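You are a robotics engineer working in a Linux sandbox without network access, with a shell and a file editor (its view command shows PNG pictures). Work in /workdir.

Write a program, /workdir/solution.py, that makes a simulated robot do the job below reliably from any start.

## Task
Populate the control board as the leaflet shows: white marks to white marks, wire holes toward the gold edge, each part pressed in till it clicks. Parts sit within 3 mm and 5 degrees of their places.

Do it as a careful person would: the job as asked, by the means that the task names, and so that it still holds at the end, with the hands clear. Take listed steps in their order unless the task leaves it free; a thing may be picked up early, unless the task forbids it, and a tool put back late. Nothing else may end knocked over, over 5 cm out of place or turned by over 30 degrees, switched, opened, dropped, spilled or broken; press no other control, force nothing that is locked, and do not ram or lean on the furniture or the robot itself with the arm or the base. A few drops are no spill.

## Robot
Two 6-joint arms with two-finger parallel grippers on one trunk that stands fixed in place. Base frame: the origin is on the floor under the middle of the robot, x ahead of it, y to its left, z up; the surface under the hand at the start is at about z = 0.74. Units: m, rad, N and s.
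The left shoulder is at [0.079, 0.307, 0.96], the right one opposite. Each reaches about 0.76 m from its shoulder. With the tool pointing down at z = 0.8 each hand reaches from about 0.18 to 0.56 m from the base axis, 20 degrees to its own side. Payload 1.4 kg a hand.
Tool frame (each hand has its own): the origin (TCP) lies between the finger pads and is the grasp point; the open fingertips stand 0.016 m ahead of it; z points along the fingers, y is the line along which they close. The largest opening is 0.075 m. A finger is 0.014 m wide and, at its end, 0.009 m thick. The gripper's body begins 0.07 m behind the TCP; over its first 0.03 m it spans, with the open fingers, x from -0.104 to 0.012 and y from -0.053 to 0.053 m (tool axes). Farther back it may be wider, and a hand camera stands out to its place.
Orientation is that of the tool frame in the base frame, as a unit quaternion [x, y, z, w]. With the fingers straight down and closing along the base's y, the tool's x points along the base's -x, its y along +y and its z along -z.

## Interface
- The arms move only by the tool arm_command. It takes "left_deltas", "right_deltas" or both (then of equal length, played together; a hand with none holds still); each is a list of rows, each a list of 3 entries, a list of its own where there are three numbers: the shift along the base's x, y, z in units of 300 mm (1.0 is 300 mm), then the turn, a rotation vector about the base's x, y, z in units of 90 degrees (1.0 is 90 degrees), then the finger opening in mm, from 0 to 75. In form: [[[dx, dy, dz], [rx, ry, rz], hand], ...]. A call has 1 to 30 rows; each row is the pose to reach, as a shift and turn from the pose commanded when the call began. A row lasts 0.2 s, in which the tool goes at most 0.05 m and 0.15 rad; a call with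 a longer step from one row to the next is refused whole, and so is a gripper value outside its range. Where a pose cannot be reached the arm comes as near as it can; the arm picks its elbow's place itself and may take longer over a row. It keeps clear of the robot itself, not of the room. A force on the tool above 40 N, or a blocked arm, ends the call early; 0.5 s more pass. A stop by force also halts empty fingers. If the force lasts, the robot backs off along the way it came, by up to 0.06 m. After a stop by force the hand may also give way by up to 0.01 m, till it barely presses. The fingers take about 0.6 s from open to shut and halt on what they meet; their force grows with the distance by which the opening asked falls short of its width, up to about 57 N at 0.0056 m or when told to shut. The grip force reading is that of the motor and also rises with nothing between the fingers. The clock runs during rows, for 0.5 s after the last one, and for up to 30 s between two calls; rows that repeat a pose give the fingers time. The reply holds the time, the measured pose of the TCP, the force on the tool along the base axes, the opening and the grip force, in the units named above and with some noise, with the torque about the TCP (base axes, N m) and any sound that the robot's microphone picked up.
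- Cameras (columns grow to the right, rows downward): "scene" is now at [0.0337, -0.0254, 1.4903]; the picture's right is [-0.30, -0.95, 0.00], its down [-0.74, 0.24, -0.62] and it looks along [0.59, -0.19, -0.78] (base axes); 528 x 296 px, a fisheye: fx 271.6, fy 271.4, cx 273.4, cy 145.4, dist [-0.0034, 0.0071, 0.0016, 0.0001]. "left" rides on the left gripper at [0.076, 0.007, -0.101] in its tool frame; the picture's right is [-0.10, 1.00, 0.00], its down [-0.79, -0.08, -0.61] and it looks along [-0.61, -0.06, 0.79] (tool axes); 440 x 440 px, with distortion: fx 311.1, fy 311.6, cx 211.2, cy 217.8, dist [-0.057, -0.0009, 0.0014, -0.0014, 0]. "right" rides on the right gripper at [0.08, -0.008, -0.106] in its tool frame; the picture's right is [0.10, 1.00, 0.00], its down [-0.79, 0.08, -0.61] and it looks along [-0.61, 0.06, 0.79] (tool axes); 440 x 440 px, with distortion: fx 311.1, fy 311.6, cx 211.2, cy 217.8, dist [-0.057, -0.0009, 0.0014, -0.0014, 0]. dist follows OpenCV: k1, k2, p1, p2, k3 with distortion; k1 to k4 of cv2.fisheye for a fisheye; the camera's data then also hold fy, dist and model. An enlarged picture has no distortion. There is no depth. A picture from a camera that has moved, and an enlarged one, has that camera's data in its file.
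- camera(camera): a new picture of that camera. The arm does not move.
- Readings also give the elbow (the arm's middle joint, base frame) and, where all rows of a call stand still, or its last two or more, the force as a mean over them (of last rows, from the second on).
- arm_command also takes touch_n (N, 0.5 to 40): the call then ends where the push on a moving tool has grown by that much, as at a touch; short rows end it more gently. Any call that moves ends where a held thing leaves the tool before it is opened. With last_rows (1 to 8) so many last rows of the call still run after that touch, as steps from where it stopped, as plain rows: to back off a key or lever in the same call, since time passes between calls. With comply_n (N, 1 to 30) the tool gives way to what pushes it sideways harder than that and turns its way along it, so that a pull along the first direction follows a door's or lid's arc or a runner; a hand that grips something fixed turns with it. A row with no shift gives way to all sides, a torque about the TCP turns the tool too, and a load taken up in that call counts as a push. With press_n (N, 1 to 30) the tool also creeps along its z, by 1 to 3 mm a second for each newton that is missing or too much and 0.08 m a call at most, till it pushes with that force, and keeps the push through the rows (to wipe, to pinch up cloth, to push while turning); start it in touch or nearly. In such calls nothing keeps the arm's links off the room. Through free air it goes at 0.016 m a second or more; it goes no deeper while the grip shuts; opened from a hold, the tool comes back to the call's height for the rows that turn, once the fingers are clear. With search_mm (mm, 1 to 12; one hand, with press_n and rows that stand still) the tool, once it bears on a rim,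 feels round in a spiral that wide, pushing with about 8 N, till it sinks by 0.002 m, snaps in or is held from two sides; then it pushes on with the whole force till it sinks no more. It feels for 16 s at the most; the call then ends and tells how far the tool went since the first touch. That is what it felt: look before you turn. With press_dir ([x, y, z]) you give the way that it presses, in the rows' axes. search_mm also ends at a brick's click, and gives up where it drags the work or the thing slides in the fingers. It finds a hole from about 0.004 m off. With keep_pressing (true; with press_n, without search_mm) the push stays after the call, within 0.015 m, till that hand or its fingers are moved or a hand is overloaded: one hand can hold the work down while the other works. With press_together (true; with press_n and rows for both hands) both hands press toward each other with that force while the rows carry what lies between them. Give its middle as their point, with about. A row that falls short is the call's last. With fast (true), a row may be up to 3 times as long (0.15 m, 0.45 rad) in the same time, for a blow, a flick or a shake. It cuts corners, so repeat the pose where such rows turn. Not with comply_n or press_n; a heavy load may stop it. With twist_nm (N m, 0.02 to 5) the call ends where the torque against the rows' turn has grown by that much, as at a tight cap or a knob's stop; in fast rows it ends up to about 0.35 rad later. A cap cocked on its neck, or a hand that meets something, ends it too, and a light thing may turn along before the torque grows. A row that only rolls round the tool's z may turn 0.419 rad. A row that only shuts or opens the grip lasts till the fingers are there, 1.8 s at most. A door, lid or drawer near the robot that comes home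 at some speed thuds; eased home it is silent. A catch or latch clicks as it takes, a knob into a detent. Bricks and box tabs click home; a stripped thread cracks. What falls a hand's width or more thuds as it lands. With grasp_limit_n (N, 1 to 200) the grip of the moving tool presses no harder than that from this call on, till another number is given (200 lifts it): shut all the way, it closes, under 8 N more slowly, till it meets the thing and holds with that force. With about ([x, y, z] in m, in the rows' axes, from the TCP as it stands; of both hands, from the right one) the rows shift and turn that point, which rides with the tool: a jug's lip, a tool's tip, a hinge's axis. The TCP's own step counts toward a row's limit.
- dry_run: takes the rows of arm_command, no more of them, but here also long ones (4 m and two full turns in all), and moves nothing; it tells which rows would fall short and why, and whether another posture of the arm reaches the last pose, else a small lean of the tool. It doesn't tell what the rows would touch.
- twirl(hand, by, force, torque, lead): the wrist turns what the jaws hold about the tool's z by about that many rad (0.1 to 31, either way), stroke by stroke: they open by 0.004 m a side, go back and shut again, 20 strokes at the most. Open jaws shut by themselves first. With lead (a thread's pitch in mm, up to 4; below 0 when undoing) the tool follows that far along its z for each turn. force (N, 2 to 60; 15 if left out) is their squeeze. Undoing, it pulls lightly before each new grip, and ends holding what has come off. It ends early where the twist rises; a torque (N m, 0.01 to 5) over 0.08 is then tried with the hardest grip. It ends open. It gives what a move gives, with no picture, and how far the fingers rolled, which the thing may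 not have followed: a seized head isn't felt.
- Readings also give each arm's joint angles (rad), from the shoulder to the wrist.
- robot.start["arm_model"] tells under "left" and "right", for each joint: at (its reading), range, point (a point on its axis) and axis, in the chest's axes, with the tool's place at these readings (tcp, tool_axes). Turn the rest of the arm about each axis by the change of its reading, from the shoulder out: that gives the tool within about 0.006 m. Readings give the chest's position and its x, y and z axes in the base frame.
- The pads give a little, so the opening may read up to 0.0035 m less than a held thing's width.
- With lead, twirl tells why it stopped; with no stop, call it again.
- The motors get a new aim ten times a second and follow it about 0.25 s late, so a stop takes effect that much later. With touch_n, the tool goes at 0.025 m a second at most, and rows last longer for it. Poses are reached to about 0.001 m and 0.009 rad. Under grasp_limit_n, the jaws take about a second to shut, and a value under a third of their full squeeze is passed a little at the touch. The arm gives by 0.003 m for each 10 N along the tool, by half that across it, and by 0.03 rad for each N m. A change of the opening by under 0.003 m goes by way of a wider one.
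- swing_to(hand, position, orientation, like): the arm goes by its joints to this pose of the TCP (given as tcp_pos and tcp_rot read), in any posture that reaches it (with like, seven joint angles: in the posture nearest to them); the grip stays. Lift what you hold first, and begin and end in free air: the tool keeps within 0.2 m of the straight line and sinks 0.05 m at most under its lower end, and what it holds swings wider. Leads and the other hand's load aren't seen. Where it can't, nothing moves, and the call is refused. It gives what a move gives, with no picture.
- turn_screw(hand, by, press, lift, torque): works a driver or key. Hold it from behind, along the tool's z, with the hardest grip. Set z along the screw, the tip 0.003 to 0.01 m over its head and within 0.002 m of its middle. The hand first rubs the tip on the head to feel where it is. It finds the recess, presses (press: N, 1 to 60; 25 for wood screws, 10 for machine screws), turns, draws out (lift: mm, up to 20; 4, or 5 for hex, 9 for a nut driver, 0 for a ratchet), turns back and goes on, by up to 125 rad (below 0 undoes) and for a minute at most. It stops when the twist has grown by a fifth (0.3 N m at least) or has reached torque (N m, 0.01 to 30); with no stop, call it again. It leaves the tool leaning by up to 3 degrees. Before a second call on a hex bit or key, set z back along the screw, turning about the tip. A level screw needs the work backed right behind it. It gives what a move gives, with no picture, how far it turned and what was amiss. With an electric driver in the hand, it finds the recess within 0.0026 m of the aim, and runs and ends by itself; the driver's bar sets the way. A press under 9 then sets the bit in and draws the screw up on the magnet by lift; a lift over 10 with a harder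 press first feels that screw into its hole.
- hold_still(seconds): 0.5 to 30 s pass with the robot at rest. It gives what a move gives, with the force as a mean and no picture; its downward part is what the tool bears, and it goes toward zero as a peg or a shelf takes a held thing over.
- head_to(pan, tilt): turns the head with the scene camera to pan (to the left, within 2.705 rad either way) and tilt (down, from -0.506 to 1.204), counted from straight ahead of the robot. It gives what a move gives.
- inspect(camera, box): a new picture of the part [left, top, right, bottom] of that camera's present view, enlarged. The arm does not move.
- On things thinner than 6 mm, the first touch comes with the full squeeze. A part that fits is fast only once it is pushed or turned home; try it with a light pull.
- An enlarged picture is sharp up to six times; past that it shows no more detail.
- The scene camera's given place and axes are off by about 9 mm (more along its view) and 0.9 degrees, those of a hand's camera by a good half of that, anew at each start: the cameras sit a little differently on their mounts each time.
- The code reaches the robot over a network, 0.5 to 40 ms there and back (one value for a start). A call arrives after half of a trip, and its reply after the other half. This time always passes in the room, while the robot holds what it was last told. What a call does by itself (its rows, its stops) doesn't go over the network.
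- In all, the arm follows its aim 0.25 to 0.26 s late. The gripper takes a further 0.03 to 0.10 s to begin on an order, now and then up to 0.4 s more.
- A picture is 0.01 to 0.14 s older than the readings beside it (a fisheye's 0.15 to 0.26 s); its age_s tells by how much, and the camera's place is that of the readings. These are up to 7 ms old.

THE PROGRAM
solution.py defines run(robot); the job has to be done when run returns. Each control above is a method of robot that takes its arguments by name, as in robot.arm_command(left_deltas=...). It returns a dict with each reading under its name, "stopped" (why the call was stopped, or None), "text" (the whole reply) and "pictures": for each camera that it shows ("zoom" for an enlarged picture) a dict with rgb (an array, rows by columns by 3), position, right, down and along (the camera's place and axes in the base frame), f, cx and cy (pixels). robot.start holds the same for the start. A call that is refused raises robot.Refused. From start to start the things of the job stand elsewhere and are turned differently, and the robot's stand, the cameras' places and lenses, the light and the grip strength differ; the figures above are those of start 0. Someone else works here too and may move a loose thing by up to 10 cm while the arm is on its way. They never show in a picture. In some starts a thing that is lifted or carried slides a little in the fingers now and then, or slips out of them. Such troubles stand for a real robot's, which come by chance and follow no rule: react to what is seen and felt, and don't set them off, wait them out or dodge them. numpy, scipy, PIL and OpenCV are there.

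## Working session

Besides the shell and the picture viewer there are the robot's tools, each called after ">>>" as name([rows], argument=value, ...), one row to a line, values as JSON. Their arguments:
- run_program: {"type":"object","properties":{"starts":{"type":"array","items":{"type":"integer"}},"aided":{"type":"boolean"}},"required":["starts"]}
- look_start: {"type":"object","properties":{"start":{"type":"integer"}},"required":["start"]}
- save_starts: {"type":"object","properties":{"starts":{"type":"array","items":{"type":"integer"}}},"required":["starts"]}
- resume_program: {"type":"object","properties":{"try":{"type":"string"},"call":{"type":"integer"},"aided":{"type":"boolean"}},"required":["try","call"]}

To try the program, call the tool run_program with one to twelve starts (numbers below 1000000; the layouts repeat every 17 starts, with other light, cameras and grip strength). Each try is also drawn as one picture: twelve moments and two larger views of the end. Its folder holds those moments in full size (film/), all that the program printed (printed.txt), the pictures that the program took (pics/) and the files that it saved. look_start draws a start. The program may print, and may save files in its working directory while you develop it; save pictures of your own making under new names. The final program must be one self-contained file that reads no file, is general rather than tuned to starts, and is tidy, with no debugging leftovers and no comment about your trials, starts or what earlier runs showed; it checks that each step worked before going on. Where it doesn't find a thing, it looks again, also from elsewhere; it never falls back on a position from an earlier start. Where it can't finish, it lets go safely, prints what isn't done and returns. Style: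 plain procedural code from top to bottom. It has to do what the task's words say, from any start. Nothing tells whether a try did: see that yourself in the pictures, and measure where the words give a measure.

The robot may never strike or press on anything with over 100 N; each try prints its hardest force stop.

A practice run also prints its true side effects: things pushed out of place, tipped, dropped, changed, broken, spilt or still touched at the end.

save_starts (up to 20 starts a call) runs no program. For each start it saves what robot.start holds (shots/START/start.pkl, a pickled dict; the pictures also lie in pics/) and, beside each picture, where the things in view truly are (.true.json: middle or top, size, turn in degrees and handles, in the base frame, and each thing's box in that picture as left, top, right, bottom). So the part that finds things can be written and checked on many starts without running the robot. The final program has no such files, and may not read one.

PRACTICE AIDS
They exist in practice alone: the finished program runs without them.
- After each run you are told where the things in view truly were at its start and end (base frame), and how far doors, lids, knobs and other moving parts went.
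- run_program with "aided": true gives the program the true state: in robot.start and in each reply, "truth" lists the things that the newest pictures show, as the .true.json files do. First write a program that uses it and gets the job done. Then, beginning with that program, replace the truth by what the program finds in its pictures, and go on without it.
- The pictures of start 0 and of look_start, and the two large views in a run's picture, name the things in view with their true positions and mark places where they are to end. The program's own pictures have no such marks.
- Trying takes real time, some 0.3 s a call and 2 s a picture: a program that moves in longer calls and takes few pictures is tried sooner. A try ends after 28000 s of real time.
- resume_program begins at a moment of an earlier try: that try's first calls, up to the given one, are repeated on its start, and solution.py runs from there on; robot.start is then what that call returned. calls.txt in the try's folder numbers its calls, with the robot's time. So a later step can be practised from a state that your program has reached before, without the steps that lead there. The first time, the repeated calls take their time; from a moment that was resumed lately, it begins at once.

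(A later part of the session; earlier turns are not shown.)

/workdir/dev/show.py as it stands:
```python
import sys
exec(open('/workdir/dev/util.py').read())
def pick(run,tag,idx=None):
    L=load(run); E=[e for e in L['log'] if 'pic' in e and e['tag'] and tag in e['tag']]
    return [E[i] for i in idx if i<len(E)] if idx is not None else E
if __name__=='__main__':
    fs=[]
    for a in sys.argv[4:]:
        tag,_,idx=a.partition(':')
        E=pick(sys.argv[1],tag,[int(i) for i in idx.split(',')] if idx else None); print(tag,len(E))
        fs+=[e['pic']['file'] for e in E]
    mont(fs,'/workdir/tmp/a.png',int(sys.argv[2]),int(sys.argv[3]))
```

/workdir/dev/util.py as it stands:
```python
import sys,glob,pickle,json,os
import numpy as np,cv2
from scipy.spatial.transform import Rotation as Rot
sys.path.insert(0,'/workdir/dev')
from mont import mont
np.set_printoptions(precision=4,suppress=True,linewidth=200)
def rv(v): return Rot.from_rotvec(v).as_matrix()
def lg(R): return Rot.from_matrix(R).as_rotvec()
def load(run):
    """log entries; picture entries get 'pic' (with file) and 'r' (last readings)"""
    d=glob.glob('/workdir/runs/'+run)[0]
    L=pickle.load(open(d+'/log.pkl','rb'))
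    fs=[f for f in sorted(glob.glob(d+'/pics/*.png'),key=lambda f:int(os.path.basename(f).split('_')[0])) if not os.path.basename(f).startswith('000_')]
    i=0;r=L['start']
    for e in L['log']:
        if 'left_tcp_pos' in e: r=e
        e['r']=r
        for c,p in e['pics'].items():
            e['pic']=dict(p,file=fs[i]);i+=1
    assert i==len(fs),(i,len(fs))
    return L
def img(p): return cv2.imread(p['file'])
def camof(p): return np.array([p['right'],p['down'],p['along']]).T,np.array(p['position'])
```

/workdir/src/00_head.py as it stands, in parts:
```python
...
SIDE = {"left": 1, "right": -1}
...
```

```bash
cd /workdir && cat > dev/lg.py <<'E'
exec(open('/workdir/dev/vis.py').read())
def rawload(run): return pickle.load(open(glob.glob('/workdir/runs/'+run)[0]+'/log.pkl','rb'))
def trace(run,a,b):
    L=rawload(run)['log']; prev={}
    for e in L:
        if 'left_tcp_pos' in e:
            for h in SIDE:
                k=h+'_deltas'
                if k in e['args'] and e['name']=='arm_command' and a<=e['n']<=b:
                    r=e['args'][k]; d=np.array(r[-1][0])*300; got=(np.array(e[h+'_tcp_pos'])-prev[h])*1e3
                    extra=[l for l in e['text'].split('\n') if not any(l.startswith(x) for x in('time','left','right','chest','head'))]
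                    print(e['n'],h[0],'t=%.1f'%e['time'],'rows',len(r),'asked',np.round(d,1),'got',np.round(got,1),'F',e[h+'_ft_force'],'gap %.1f'%(e[h+'_finger_gap']*1e3),{x:y for x,y in e['args'].items() if x!=k} or '',' | '.join(x[:150] for x in extra))
                prev[h]=np.array(e[h+'_tcp_pos'])
if __name__=='__main__': trace(sys.argv[1],int(sys.argv[2]),int(sys.argv[3]))
E
python3 dev/lg.py 014_start11 58 100 | cut -c1-330; python3 dev/lg.py 014_start11 156 182 | cut -c1-330
```

```text
58 l t=111.1 rows 1 asked [0. 0. 0.] got [-3.6 -0.3 -0.3] F [0.1, -0.5, -1.2] gap 40.9  
59 l t=114.9 rows 16 asked [ 125.  -358.  -211.8] got [ 124.8 -355.3 -213. ] F [0.8, 1.7, -0.7] gap 40.9  
61 l t=116.2 rows 2 asked [ -0.5  -4.1 -18.1] got [  2.1  -5.8 -14.4] F [-0.3, 0.8, 1.0] gap 24.7  
62 l t=117.7 rows 1 asked [-1.   0.9 -3.8] got [-5.1  2.3 -5.5] F [-0.8, -0.8, 1.1] gap 24.7  
63 l t=119.5 rows 5 asked [  1.2  -0.1 -16.7] got [  4.   -0.7 -13.3] F [0.1, 1.1, 1.4] gap 24.7 {'touch_n': 7} stopped in row 5 (left hand): the force on the tool changed by as much as was asked; the commanded pose now lies on the row's line, as far along as th
64 l t=120.3 rows 1 asked [0.4 0.3 6. ] got [-2.2  0.6  4.5] F [0.9, 0.1, -1.8] gap 24.7  
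65 l t=122.0 rows 1 asked [0. 0. 0.] got [-1.7 -1.3  1.4] F [-0.1, 0.1, -0.2] gap 14.9 {'grasp_limit_n': 200} 
66 l t=123.5 rows 5 asked [ 0.1  0.1 35.2] got [-1.9  1.  34.5] F [0.0, -0.4, -2.4] gap 14.9  
67 l t=130.9 rows 29 asked [  75.5 -119.7   -3.1] got [  77.7 -122.1   -1.4] F [-0.2, -0.1, 0.8] gap 14.9  
70 l t=132.6 rows 1 asked [-1.5  1.1 -9.5] got [ -0.3   4.1 -11. ] F [-0.3, 0.1, 1.9] gap 14.9  
71 l t=133.5 rows 1 asked [-1.9 -0.4  0.5] got [-2.3  0.   1.2] F [-0.5, -0.1, 1.8] gap 14.9  
72 l t=134.3 rows 1 asked [ 1.1 -0.4  0.4] got [ 0.5  0.4 -0.1] F [0.0, 0.8, 2.1] gap 14.9  
73 l t=135.9 rows 1 asked [ 0.1 -1.3  0.4] got [ 1.  -3.1  1.5] F [1.5, -0.4, 0.3] gap 14.9  
74 l t=136.6 rows 1 asked [-0.1  1.  -1. ] got [ 0.9  1.4 -1.7] F [1.5, -0.9, 0.2] gap 14.9  
75 l t=137.4 rows 1 asked [-0.4  0.2 -0.1] got [-0.3 -0.4 -0.4] F [2.4, -2.4, 1.2] gap 14.9  
77 l t=138.9 rows 3 asked [ -0.3   1.3 -10. ] got [-0.3  0.8 -1.3] F [0.7, -1.2, 0.2] gap 14.9 {'touch_n': 6} stopped in row 3 (left hand): the force on the tool changed by as much as was asked; the commanded pose now lies on the row's line, as far along as th
78 l t=140.1 rows 3 asked [-0.7 -0.4 -8. ] got [-0.5 -1.6 -0.1] F [0.6, -1.0, 4.9] gap 14.9 {'touch_n': 6} 
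80 l t=141.6 rows 5 asked [0. 0. 0.] got [ 0.   0.  -0.5] F [-0.2, 0.6, 7.2] gap 14.9 {'press_n': 8, 'press_dir': [0, 0, -1]} 
81 l t=143.2 rows 5 asked [0. 0. 0.] got [-0.6  1.3 -4.4] F [-2.7, -0.9, 12.1] gap 14.9 {'press_n': 15, 'press_dir': [0, 0, -1]} heard: snap
82 l t=144.7 rows 5 asked [0. 0. 0.] got [ 1.4 -0.8  0.2] F [-3.9, -1.8, 20.7] gap 14.9 {'press_n': 25, 'press_dir': [0, 0, -1]} 
83 l t=145.7 rows 1 asked [0. 0. 0.] got [ 2.3  0.8 -0.7] F [-2.8, -0.6, 20.4] gap 21.2  
84 l t=147.0 rows 4 asked [ 0.3  0.2 29.9] got [ 0.  -0.6  1.1] F [1.0, -2.4, 8.1] gap 21.2  
87 l t=148.8 rows 1 asked [0. 0. 0.] got [ 7.  -1.   1.8] F [1.4, -1.1, 6.0] gap 40.8  
88 l t=152.2 rows 10 asked [-67.3 187.8  11. ] got [-76.6 187.4  -3.5] F [-0.1, -0.6, 1.1] gap 40.9  
90 l t=154.0 rows 1 asked [ 8.   1.4 -6.1] got [ 7.6  2.6 -6.9] F [-1.1, 1.1, 1.2] gap 24.8  
91 l t=155.5 rows 5 asked [ -0.2  -1.2 -17.4] got [  3.   -1.1 -14.6] F [-0.5, -0.4, 5.1] gap 24.8 {'touch_n': 7} 
92 l t=157.1 rows 1 asked [-2.3  0.6  5.8] got [-6.8  1.7  1.5] F [0.4, 0.8, -2.0] gap 24.8  
93 l t=158.8 rows 1 asked [0. 0. 0.] got [-0.2 -1.5  2.6] F [-0.3, -0.2, 0.3] gap 14.8 {'grasp_limit_n': 200} 
94 l t=160.3 rows 5 asked [ 0.2  0.1 35. ] got [-2.6  2.8 34.6] F [-0.1, 0.6, -1.7] gap 14.8  
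96 l t=165.8 rows 10 asked [146.4 -33.  -22.8] got [150.3 -37.9 -24.8] F [-0.6, 0.4, 1.3] gap 14.8  
97 l t=167.4 rows 4 asked [ -3.    4.2 -15.1] got [ -3.5   6.2 -10.7] F [-0.7, -0.4, 1.2] gap 14.8 {'touch_n': 4} stopped in row 4 (left hand): the force on the tool changed by as much as was asked; the commanded pose now lies on the row's line, as far along as th
98 l t=168.6 rows 2 asked [-0.  -1.  -5.3] got [ 0.4 -1.4  0.2] F [-0.2, 0.3, 1.2] gap 14.8 {'touch_n': 4} stopped in row 2 (left hand): the force on the tool changed by as much as was asked; the commanded pose now lies on the row's line, as far along as th
99 l t=170.5 rows 1 asked [0. 0. 0.] got [ 1.4 -0.2  3.3] F [-3.6, 0.2, 1.2] gap 22.1  
100 l t=171.8 rows 4 asked [ 0.2  0.  29.9] got [-1.3  1.9 23.9] F [1.7, -0.5, -1.5] gap 22.1  
157 l t=253.3 rows 3 asked [-13.    1.1 -32.2] got [-19.6   4.7 -41.3] F [0.3, -0.3, 0.8] gap 24.8  
158 l t=255.1 rows 1 asked [ 6.2 -3.9 10.3] got [ 6.6 -4.4  9.4] F [-0.9, 0.5, -0.1] gap 24.8  
159 l t=256.7 rows 1 asked [-1.   1.4  0. ] got [-5.3  3.  -3.1] F [3.6, -1.3, -1.2] gap 24.8  
160 l t=257.5 rows 1 asked [ 4.5 -1.5  2.9] got [ 2.8 -2.2  1.9] F [1.4, -0.9, -1.5] gap 24.8  
161 l t=259.3 rows 5 asked [  1.   -0.6 -17.8] got [ 5.8 -1.2 -0.1] F [2.1, -0.9, -0.4] gap 24.8 {'touch_n': 7} stopped in row 5 (left hand): the force on the tool changed by as much as was asked; the commanded pose now lies on the row's line, as far along as th
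162 l t=260.9 rows 5 asked [ -5.1   1.7 -16.7] got [-1.3 -1.5 -0.2] F [-2.8, 1.5, 0.8] gap 24.8 {'touch_n': 7} stopped in row 5 (left hand): the force on the tool changed by as much as was asked; the commanded pose now lies on the row's line, as far along as th
163 l t=261.7 rows 1 asked [-2.5  1.2 -6.6] got [-3.2  3.  -5.9] F [-2.6, 1.2, 1.0] gap 24.8  
164 l t=263.5 rows 1 asked [0. 0. 0.] got [ 0.3 -0.1 -0.5] F [-3.9, 0.5, 3.4] gap 14.6 {'grasp_limit_n': 200} 
165 l t=266.2 rows 5 asked [ 0.1  0.  34.9] got [ 0.1  0.2 32.3] F [0.0, -0.5, -0.8] gap 14.6  
166 l t=269.0 rows 11 asked [ -77.8 -247.3    0.8] got [ -74.  -249.6   10.8] F [-1.6, 1.4, 0.0] gap 14.6  
169 l t=271.0 rows 2 asked [ -2.8  -1.1 -16.7] got [  0.6  -1.1 -16. ] F [0.5, -0.6, 0.1] gap 14.6  
170 l t=271.8 rows 1 asked [-4.   0.6 -1.1] got [-4.3  0.3 -1.3] F [3.1, -2.4, 0.4] gap 14.6  
171 l t=272.5 rows 1 asked [-0.5  0.4  0.5] got [0.  1.  0.4] F [2.1, -2.0, 2.0] gap 14.6  
172 l t=273.3 rows 1 asked [-0.2 -0.3  1.5] got [-0.3 -0.3  0.1] F [1.1, 0.2, 0.1] gap 14.6  
173 l t=274.0 rows 1 asked [0.2 0.  1.4] got [0.1 0.2 0.1] F [1.1, -0.1, -0.8] gap 14.6  
174 l t=275.9 rows 1 asked [-0.1 -0.9  1.4] got [ 0.2  0.1 -1.5] F [3.9, -1.6, 4.1] gap 14.6  
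176 l t=277.1 rows 3 asked [ 1.  -0.3 -8.4] got [-0.2  0.  -0.5] F [0.9, 1.9, 5.9] gap 14.6 {'touch_n': 6} 
178 l t=278.7 rows 5 asked [0. 0. 0.] got [-1.7 -0.4 -1.2] F [-0.2, 1.9, 7.6] gap 14.6 {'press_n': 8, 'press_dir': [0, 0, -1]} 
179 l t=280.2 rows 5 asked [0. 0. 0.] got [0.8 0.4 0.6] F [-1.8, 2.3, 10.6] gap 14.6 {'press_n': 15, 'press_dir': [0, 0, -1]} 
180 l t=281.8 rows 5 asked [0. 0. 0.] got [-0.1  0.  -6. ] F [-3.6, 3.4, 19.4] gap 14.6 {'press_n': 25, 'press_dir': [0, 0, -1]} heard: snap
181 l t=283.2 rows 1 asked [0. 0. 0.] got [-0.3 -0.3  3.1] F [0.4, -1.8, 1.3] gap 21.1  
182 l t=284.5 rows 4 asked [ 0.3  0.4 30. ] got [-1.  -1.1 -1.1] F [1.3, -2.4, 9.0] gap 21.1  
```

```bash
cd /workdir && ls && wc -l src/*.py dev/*.py && cat mk.sh && cat src/00_head.py src/10_kin.py
```

```text
dev
mk.sh
pics
runs
shots
solution.py
src
start0
tmp
    64 src/00_head.py
    86 src/10_kin.py
   122 src/20_board.py
   138 src/22_solids.py
    80 src/24_shapes.py
    34 src/25_job.py
   114 src/26_find.py
   106 src/28_survey.py
   132 src/30_cal.py
   148 src/40_room.py
   167 src/50_plan.py
   138 src/60_pick.py
    42 src/70_seat.py
    65 src/80_run.py
    10 dev/an1.py
    10 dev/an2.py
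    12 dev/an3.py
    81 dev/base0.py
    51 dev/cal1.py
    17 dev/cal2.py
    28 dev/cal3.py
    24 dev/cal4.py
    17 dev/col1.py
    33 dev/col2.py
    18 dev/col3.py
    32 dev/dim1.py
    21 dev/dim2.py
    12 dev/dim3.py
    37 dev/dim4.py
    31 dev/exp1.py
    24 dev/exp2.py
    55 dev/exp3.py
    50 dev/exp4.py
    27 dev/exp5.py
    22 dev/exp6.py
    45 dev/exp_common.py
    23 dev/fing1.py
    15 dev/fing2.py
    17 dev/fric1.py
    13 dev/fur1.py
    30 dev/fur2.py
    13 dev/fur3.py
    48 dev/hook.py
    25 dev/kin0.py
    14 dev/lg.py
    24 dev/loc1.py
    14 dev/loc2.py
    75 dev/map1.py
    14 dev/map2.py
    43 dev/map3.py
    17 dev/mont.py
    28 dev/plan1.py
    23 dev/plan2.py
    11 dev/plan3.py
    16 dev/plan4.py
    21 dev/plot.py
    12 dev/show.py
    19 dev/surv0.py
    23 dev/sv1.py
    21 dev/sv2.py
    27 dev/trunk.py
    17 dev/trunk2.py
    21 dev/trunk3.py
    13 dev/truths.py
    23 dev/util.py
    49 dev/vis.py
  2802 total
#!/bin/bash
# usage: mk.sh file...  -> solution.py = src + given dev files + hook
cd /workdir; cat src/*.py "$@" dev/hook.py > solution.py; python3 -c "import ast;ast.parse(open('solution.py').read())"
"""Populate the control board in the order of its leaflet.

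All places are given in the board's frame: the origin is the middle of the board's top face, z points up and
the gold edge lies toward -x. Lengths are in m, unless a table says mm.
"""
import functools
import itertools

import cv2
import numpy as np
from scipy.spatial import ConvexHull, cKDTree
from scipy.spatial.transform import Rotation

S = {}  # all that is known about the robot and the bench
SIDE = {"left": 1, "right": -1}
TABLE = -0.016
X, Y, Z = np.eye(3)


# ---------------------------------------------------------------- poses (4 x 4 matrices)

def rot(v):
    return cv2.Rodrigues(np.asarray(v, float))[0]


def rotvec(R):
    return Rotation.from_matrix(R).as_rotvec()


def pose(p=(0, 0, 0), R=np.eye(3)):
    T = np.eye(4)
    T[:3, :3], T[:3, 3] = R, p
    return T


def turn(axis, degrees):
    return pose(R=rot(np.radians(degrees) * axis))


def inv(T):
    return pose(-T[:3, :3].T @ T[:3, 3], T[:3, :3].T)


def apply(T, points):
    return np.asarray(points) @ T[:3, :3].T + T[:3, 3]


def nudge(T, d):
    """T turned about its own origin by d[:3] and shifted by d[3:]."""
    return pose(T[:3, 3] + d[3:], rot(d[:3]) @ T[:3, :3])


def gap(A, B):
    """The nudge that takes A to B."""
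    return np.r_[rotvec(B[:3, :3] @ A[:3, :3].T), B[:3, 3] - A[:3, 3]]


def raised(T, height):
    return pose([0, 0, height]) @ T


def norm(v):
    return np.linalg.norm(v, axis=-1)


# ---------------------------------------------------------------- the arms' geometry

LOW = np.array([-2.583, -1.536, 0.035, -1.536, 0.035, -2.059])
HIGH = np.array([3.019, 2.059, 3.054, 1.536, 3.107, 2.059])
DOWN = turn(Y, 180)
CHEST = 0.96 * Z


def forward(hand, q):
    """The tool's pose in the robot's base frame, and each joint's axis and a point on it."""
    s = SIDE[hand]
    links = [([0.06, 0.3 * s, 0.96], -s * Z, 0), ([0.02, 0, 0], Y, 0), ([0, 0, 0.264], Y, np.pi / 2),
             ([0.245, 0, 0.06], Y, np.pi / 2), ([0, 0, -0.074], s * X, np.pi / 2), ([0, 0, 0], s * Z, 0)]
    T, axes, points = np.eye(4), [], []
    for (offset, axis, zero), angle in zip(links, q):
        T = T @ pose(offset, rot(axis * (angle - zero)))
        axes.append(T[:3, :3] @ axis)
        points.append(T[:3, 3])
    return T @ DOWN @ pose([0.044, 0, 0.1663]), np.array(axes), np.array(points)


def backward(hand, T):
    """Joint angles for tool poses (..., 4, 4) in the base frame; NaN where they are out of reach."""
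    s = SIDE[hand]
    x, z = T[..., :3, 0], T[..., :3, 2]
    w = T[..., :3, 3] - 0.1663 * z - 0.044 * x - [0.06, 0.3 * s, 0.96]
    a = np.arctan2(w[..., 1], w[..., 0])
    out = np.stack([np.cos(a), np.sin(a), 0 * a], -1)
    side = np.stack([-np.sin(a), np.cos(a), 0 * a], -1)
    b = np.arctan2(-(z * out).sum(-1), -z[..., 2])
    c = np.arcsin(np.clip((z * side).sum(-1), -1, 1))
    ahead = out * np.cos(b)[..., None] - Z * np.sin(b)[..., None]
    d = np.arctan2((T[..., :3, 1] * ahead).sum(-1) * -1, -(x * ahead).sum(-1))
    r = np.hypot(w[..., 0], w[..., 1]) - 0.02 + 0.074 * np.sin(b)
    h = w[..., 2] + 0.074 * np.cos(b)
    upper, fore = 0.264, np.hypot(0.245, 0.06)
    k = (r * r + h * h - upper ** 2 - fore ** 2) / (2 * upper * fore)
    bend = np.arccos(np.where(np.abs(k) < 1, k, np.nan))
    shoulder = np.arctan2(r, h) - np.arctan2(fore * np.sin(bend), upper + fore * np.cos(bend))
    elbow = bend + np.arctan2(0.06, 0.245)
    return np.stack([-s * a, shoulder, elbow, np.pi + b - shoulder - elbow, np.pi / 2 + s * c, s * d], -1)


def sag(q):
    """How far the wrist's joints give under the gripper's weight."""
    return np.sin(q[..., 1:4].sum(-1, keepdims=True)) * [0, 0, 0, 0.017, 0, 0] + np.cos(q) * [0, 0, 0, 0, 0.008, 0]


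def tool_at(hand, q):
    """Where the tool truly is when the motors read q."""
    arm = S[hand]
    return arm["base"] @ forward(hand, q + arm["offsets"] + sag(q))[0]


def joints_for(hand, T):
    """What the motors read when the tool truly is at T."""
    arm = S[hand]
    q = backward(hand, inv(arm["base"]) @ T) - arm["offsets"]
    return q - sag(q - sag(q))


def as_read(hand, T):
    """The pose that the robot reads when the tool truly is at T."""
    return forward(hand, joints_for(hand, T))[0]


def room(hand, T):
    """How far (rad) the joints stay from their ends and the arm from its full stretch; below 0 out of reach."""
    q = joints_for(hand, T)
    ends = np.minimum(q - LOW, HIGH - q).min(-1)
    return np.nan_to_num(np.minimum(ends, np.minimum(q[..., 2] - 0.4, 2.85 - q[..., 2]) / 2), nan=-1)


def joints(hand):
    return np.delete(S["now"][hand + "_joint angles"], 2)


def tool(hand):
    return tool_at(hand, joints(hand))


def read_pose(hand):
    now = S["now"]
    return pose(now[hand + "_tcp_pos"], Rotation.from_quat(now[hand + "_tcp_rot"]).as_matrix())
```

```bash
cd /workdir && cat src/24_shapes.py src/25_job.py src/30_cal.py
```

```text
# ---------------------------------------------------------------- the parts, the board and the fingers (mm)
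# A part's origin is the middle of its underside as it sits on the board, with its length along y.

def chip(half, legs):
    return shape(block(both(7), both(half), (5.5, 10), "black", 0.4),
                 drum(0, half - 5.5, [(3.2, 10), (3.2, 10.1)], "white"),
                 *(block((7.3 * s, 7.9 * s), both(legs), (0, 8.3), "any") for s in (1, -1)))


def relay(paint):
    return shape(block(both(10.5), both(14), (5.5, 29.5), paint, 1),
                 *(block((5.6 * s, 6.4 * s), (y - 1.4, y + 1.4), (0, 5.5), "any") for s in (1, -1) for y in (-9, -3, 3, 9)))


def plug(paint, poles):
    half, rows = 2.54 * poles, 5.08 * (np.arange(poles) - (poles - 1) / 2)
    return shape(block(both(7.5), both(half + 1), (7, 22), paint, 1), block(both(5), both(half), (0, 8), paint, 0.6),
                 *(drum(2, y, [(1.8, 22), (1.8, 22.15)], "metal") for y in rows),
                 *(block((-7.65, -7.5), (y - 1.8, y + 1.8), (11, 17), "black") for y in rows))


def fuse(paint):
    return shape(block(both(3), both(9.5), (7, 20), paint, 1),
                 *(block(both(0.5), (2.4 * s, 7.4 * s), (0, 7), "metal") for s in (1, -1)))


def socket(paint, width, length, slot, reach, height):
    """Two end walls and bars between them, with bevelled slots that span slot in x and twice reach in y."""
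    bars = [((slot[1], width), (1.2, 0)), ((-width, -slot[1]), (0, 1.2))] + [(both(slot[0]), (1.2, 1.2))] * (slot[0] > 0)
    return shape(block(both(width), (reach, length), (0, height), paint, 0, (0, 0, 1.2, 0), 1.6),
                 block(both(width), (-length, -reach), (0, height), paint, 0, (0, 0, 0, 1.2), 1.6),
                 *(block(x, both(reach), (0, height), paint, 0, bevel + (0, 0), 1.6) for x, bevel in bars))


def finger(s):
    """The finger on the side s of the tool's y, as it looks when the gripper is shut."""
    tip = [(x, y * s, z) for z, thick, back in ((15.5, 2.4, -6), (-10, 6.5, -30)) for x in (5.7, back) for y in (0, thick)]
    root = [(x, y * s, z) for z, inner, thick, back in ((-10, 0, 6.5, -30), (-52, 2.5, 22, -70), (-62, 3, 23, -95))
            for x in (5.7, back) for y in (inner, thick)]
    return shape((np.array(tip), "black", 0), (np.array(root), "black", 0))


def bolted(x, y):
    return block((x - 11.5, x + 11.5), (y - 11.5, y + 11.5), (-16, -13), "any"), drum(x, y, [(5, -13), (5, -9)], "any")


SHAPES = {
    "long chip": chip(25.8, 24.8), "short chip": chip(18.2, 17.2),
    "capacitor": shape(drum(0, 0, [(7.5, 0), (9, 1.5), (9, 34.4)], "blue"),
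                       drum(0, 0, [(9.1, 34.4), (9.1, 43), (8.3, 45), (6.3, 46)], "white"),
                       drum(0, 0, [(6, 46), (6, 46.1)], "blue"), drum(0, 0, [(4.5, 46.1), (4.5, 46.2)], "metal")),
    "black relay": relay("black"), "orange relay": relay("orange"),
    "red fuse": fuse("red"), "yellow fuse": fuse("yellow"), "purple fuse": fuse("purple"),
    "grey plug": plug("grey", 4), "green plug": plug("green", 6),
    "spacer": shape(drum(0, 0, [(6, 0), (6, 8.7)], "white"), drum(0, 0, [(6, 8.7), (6, 21.8)], "white"),
                    drum(0, 0, [(2.5, 21.8), (2.5, 26.8), (1.4, 28.7)], "white")),
    "display": shape(block(both(16), both(50), (0, 1.4), "blue"), block(both(14), both(31), (1.4, 10.6), "black", 0.5),
                     block(both(9), both(27), (10.6, 10.7), "lime"),
                     *(drum(0, y, [(3, 1.4), (3, 1.5)], "any") for y in both(42))),
    "U1": socket("grey", 11.5, 28.4, (6.67, 8.57), 25.3, 6), "U2": socket("grey", 11.5, 20.8, (6.67, 8.57), 17.7, 6),
    "K": socket("white", 11.1, 14.6, (5.05, 7), 11, 7), "F": socket("black", 5, 11.5, (0, 1), 7.95, 8),
    "J4": socket("grey", 7.95, 13.1, (0, 5.4), 10.57, 8), "J6": socket("green", 7.95, 18.2, (0, 5.4), 15.65, 8),
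    "C": shape(block(both(4), both(23.5), (0, 2), "black"),
               block(both(7), (23.5, 27), (0, 16), "black", 0, (0, 0, 1.7, 0), 2.7),
               block(both(7), (-27, -23.5), (0, 16), "white", 0, (0, 0, 0, 1.7), 2.7),
               *(block((9.4 * s, 12 * s), y, (0, 15), "any", 0, (1.7 * (s > 0), 1.7 * (s < 0), 0, 0), 2.3)
                 for s in (1, -1) for y in ((12, 19), (-19, -12)))),
    "pin": shape(drum(0, 0, [(2.5, 0), (2.5, 5.8), (1.4, 7.9)], "any")),
    "finger +": finger(1), "finger -": finger(-1),
    "frame": shape(block(both(86), both(126), (-16, 0), "any"), *bolted(0, 145), *bolted(0, -145),
                   *(block((85.5 * s, 93.5 * s), both(133.5), (-16, 3), "any") for s in (1, -1)),
                   *(block(both(93.5), (125.5 * s, 133.5 * s), (-16, 3), "any") for s in (1, -1)), grain=5),
    "capacitor rack": shape(block(both(16), both(70), (-16, 0), "black"), *bolted(27, 0), *bolted(-27, 0), grain=3),
    "fuse rack": shape(block(both(13), both(70), (-16, -12), "black"), *bolted(24, 0), *bolted(-24, 0),
                       *(block(both(5), (y - 11.5, y + 11.5), (-12, -4), "black") for y in (-50, 0, 50)), grain=3),
    "leaflet": shape(*(block((x - 3, 160), both(213), (-16, 1.75 * x + 8), "any") for x in range(0, 150, 10)), grain=99),
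    "trunk": shape(block((-200, 164), both(428), (500, 858), "any"), grain=999),
}


def at(x, y, z):
    return pose(np.array([x, y, z]) / 1000)


SOCKETS = {"U1": ("U1", at(0, 68, 0)), "U2": ("U2", at(0, -22, 0)),
           "C1": ("C", at(-52, 88, 0)), "C2": ("C", at(-52, 24, 0)), "C3": ("C", at(-52, -40, 0)),
           "K1": ("K", at(58, 100, 0)), "K2": ("K", at(58, 54, 0)), "K3": ("K", at(58, 8, 0)), "K4": ("K", at(58, -38, 0)),
           "10 A": ("F", at(-12, -99, 0)), "20 A": ("F", at(-39, -99, 0)), "3 A": ("F", at(-66, -99, 0)),
           "J4": ("J4", at(26, -96, 0)), "J6": ("J6", at(66, -96, 0)),
           "left pin": ("pin", at(0, 110, 0)), "right pin": ("pin", at(0, 26, 0))}

# The leaflet's steps: the part, its socket, and its pose in that socket.
LYING = at(0, 23, 11) @ turn(X, 90)
JOB = [("long chip", "U1", at(0, 0, 0.5)), ("short chip", "U2", at(0, 0, 0.5)),
       ("capacitor", "C1", LYING), ("capacitor", "C2", LYING), ("capacitor", "C3", LYING),
       ("black relay", "K1", at(0, 0, 1.5)), ("orange relay", "K2", at(0, 0, 1.5)),
       ("orange relay", "K3", at(0, 0, 1.5)), ("black relay", "K4", at(0, 0, 1.5)),
       ("red fuse", "10 A", at(0, 0, 1)), ("yellow fuse", "20 A", at(0, 0, 1)), ("purple fuse", "3 A", at(0, 0, 1)),
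       ("grey plug", "J4", at(0, 0, 0.5)), ("green plug", "J6", at(0, 0, 0.5)),
       ("spacer", "left pin", at(0, 0, 0)), ("spacer", "right pin", at(0, 0, 0)),
       ("display", "right pin", at(0, 42, 21.8))]

# The faces that each kind of part can rest on (see resting), the usual one first.
RESTS = {"chip": (0, 5, 1, 2), "capacitor": (0, 3, 5), "relay": (0, 1, 3, 5), "fuse": (1, 3, 5),
         "plug": (0, 1, 2, 3, 4, 5), "spacer": (0, 3), "display": (0, 5)}
# The least turn about its z (degrees) after which a part looks the same.
SYMMETRY = {"relay": 180, "fuse": 180, "display": 180, "capacitor": 1, "spacer": 1}
ROUND = ("capacitor", "spacer")


def kind(name):
    return name.split()[-1]

# ---------------------------------------------------------------- cameras and calibration

def call(name, **arguments):
    reply = getattr(S["robot"], name)(**arguments)
    if "left_tcp_pos" in reply:
        S["now"] = reply
    return reply


def enlarge(camera, middle, half):
    """An enlarged picture round a pixel of the camera's plain view, with the camera's pose as best known."""
    height, width = S["lens"][camera]["rgb"].shape[:2]
    u, v = np.clip(middle, half, [width - half, height - half]).astype(int).tolist()
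    picture = call("inspect", camera=camera, box=[u - half, v - half, u + half, v + half])["pictures"]["zoom"]
    T = S["scene"] if camera == "scene" else tool(camera) @ S[camera]["mount"]
    return {"rgb": picture["rgb"], "f": picture["f"], "c": np.array([picture["cx"], picture["cy"]]), "T": T,
            "given": given_pose(picture)}


def zoom(camera, point, radius):
    """An enlarged picture that shows a ball of this radius round the point."""
    lens = S["lens"][camera]
    d = apply(inv(S["scene"] if camera == "scene" else tool(camera) @ S[camera]["mount"]), point)
    slope = norm(d[:2]) / d[2] + 1e-9
    bent = np.arctan(slope) if camera == "scene" else slope * (1 + lens["dist"][0] * slope ** 2)
    middle = [lens["cx"], lens["cy"]] + lens["f"] * d[:2] / d[2] * bent / slope
    height, width = lens["rgb"].shape[:2]
    return enlarge(camera, middle, int(np.clip(lens["f"] * radius / norm(d), width / 12, height / 2)))


def find_board():
    """Aim the head at the bench and fix the scene camera's pose, and roughly the robot's, from the board."""
    for pan, tilt in ((0, 1.0), (0.15, 1.1), (-0.15, 0.9)):
        call("head_to", pan=pan, tilt=tilt)
        red, green, blue = cv2.split(np.float32(call("camera", camera="scene")["pictures"]["scene"]["rgb"]))
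        mask = np.uint8((green > 1.3 * red) & (green > 1.15 * blue))
        count, _, stats, middles = cv2.connectedComponentsWithStats(cv2.morphologyEx(mask, cv2.MORPH_CLOSE, np.ones((7, 7))))
        if count < 2:
            continue
        view = enlarge("scene", middles[1 + stats[1:, cv2.CC_STAT_AREA].argmax()], 52)
        view["T"] = view["given"]
        middle = on_plane(view, np.array([view["rgb"].shape[1::-1]]) / 2, 0.74 - TABLE)[0]
        view["T"] = pose(-middle) @ view["given"]
        found = register(view, spread(0.03, 0.03), 0.04)
        if found:
            S["scene"] = found[0]["T"]
            eye = S["scene"][:3, 3] - view["given"][:3, 3]
            return pose([eye[0], eye[1], TABLE - 0.74])
    return None


def calibrate(hand):
    """Fit the joints' offsets, the camera's mount and the arm's base to all of this hand's views of the board."""
    arm = S[hand]
    weight = np.diag(1 / np.repeat([0.012, 0.05, 0.012, 0.009, 0.012, 0.015], 3) ** 2)
    for rest in (3, 2, 1, 0):
        arm["offsets"] = arm["fit"][:6]
        arm["mount"] = nudge(arm["given mount"], arm["fit"][6:12])
        arm["base"] = nudge(S["base"] @ pose(CHEST), arm["fit"][12:]) @ pose(-CHEST)
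        H, slope = weight.copy(), -weight @ arm["fit"]
        for q, seen, cover in arm["views"] if rest else []:
            T, axes, points = forward(hand, q + arm["offsets"] + sag(q))
            eye = T @ arm["mount"]
            J = np.zeros((6, 18))
            J[:, :6] = np.c_[axes, np.cross(axes, eye[:3, 3] - points)].T
            J[:3, 6:9] = J[3:, 9:12] = T[:3, :3]
            J[:, 12:] = np.eye(6)
            J[3:, 12:15] = np.cross(np.eye(3), eye[:3, 3] - CHEST).T
            trust = np.linalg.inv(cover + 0.0012 ** 2 * J[:, :6] @ J[:, :6].T + spread(0.001, 0.0003))
            miss = gap(arm["base"] @ eye, seen)
            trust /= 1 + miss @ trust @ miss / 30
            H, slope = H + J.T @ trust @ J, slope + J.T @ trust @ miss
        arm["fit"] = arm["fit"] + bool(rest) * np.linalg.solve(H, slope)


def sight_board(hand, point, radius):
    """Measure the hand camera's pose from the vias round a point of the board, and make the arm's model agree."""
    arm = S[hand]
    view = zoom(hand, point, radius)
    view["screens"] = finger_screens(hand)
    known = len(arm["views"]) > 7
    found = register(view, spread(0.01, 0.003) if known else spread(0.06, 0.02), 0.009 if known else 0.04)
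    if found:
        arm["views"].append((joints(hand), found[0]["T"], found[1]))
        calibrate(hand)
        model, doubt = tool(hand) @ arm["mount"], spread(0.002, 0.001)
        best = nudge(model, doubt @ np.linalg.solve(doubt + found[1], gap(model, found[0]["T"])))
        arm["base"] = best @ inv(model) @ arm["base"]
    return bool(found)


def finger_screens(hand):
    half = S["now"][hand + "_finger_gap"] / 2
    return [(SHAPES[name], tool(hand) @ pose(s * half * Y), 0.0012) for name, s in (("finger +", 1), ("finger -", -1))]


def looking_at(hand, point, distance, R):
    """The tool's pose, turned by R, from which the camera sees the point ahead of the fingers."""
    return pose(point) @ R @ pose(-S[hand]["mount"][:3, 3] - distance * np.array([-0.4, 0, 0.92]))


def learn_arm(hand):
    """Look at the board in postures that differ as much as they can; tells whether enough of these views served."""
    chance, point = np.random.default_rng(1), 0.02 * SIDE[hand] * Y
    poses = np.array([looking_at(hand, point, chance.uniform(0.2, 0.33), pose(R=rot(np.r_[chance.normal(0, 0.35, 2), 0]))
                                 @ turn(Z, chance.uniform(-180, 180)) @ DOWN) for _ in range(600)])
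    rays = (poses @ S[hand]["mount"])[:, :3, 3] - point
    poses = poses[(room(hand, poses) > 0.2) & (clearance(poses, 0.075, 2) > 0.06) & (rays[:, 2] > 0.7 * norm(rays))]
    angles, done = joints_for(hand, poses) * [2, 2, 2, 1.5, 1.5, 0.6], []
    for count in (10, 4, 4):
        chosen = [] if done else [norm(angles - angles.mean(0)).argmin()]
        while len(chosen) < count:
            chosen.append(norm(angles[:, None] - angles[done + chosen]).min(1).argmax())
        while chosen:
            done.append(min(chosen, key=lambda i: norm(joints_for(hand, poses[i]) - joints(hand))))
            chosen.remove(done[-1])
            if travel(hand, poses[done[-1]], 0.04):
                sight_board(hand, point, 0.085)
        if len(S[hand]["views"]) > 7:
            return True
    return False


def set_up(robot):
    start = robot.start
    S.update(robot=robot, now=start, lens=start["pictures"], scene=np.eye(4), loose=[],
             fixed=[{"name": "frame", "T": np.eye(4)}])
    for hand in SIDE:
        mount = inv(read_pose(hand)) @ given_pose(start["pictures"][hand])
        S[hand] = {"base": np.eye(4), "offsets": np.zeros(6), "fit": np.zeros(18), "views": [], "mount": mount,
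                   "given mount": mount, "opening": 75, "held": None}
```

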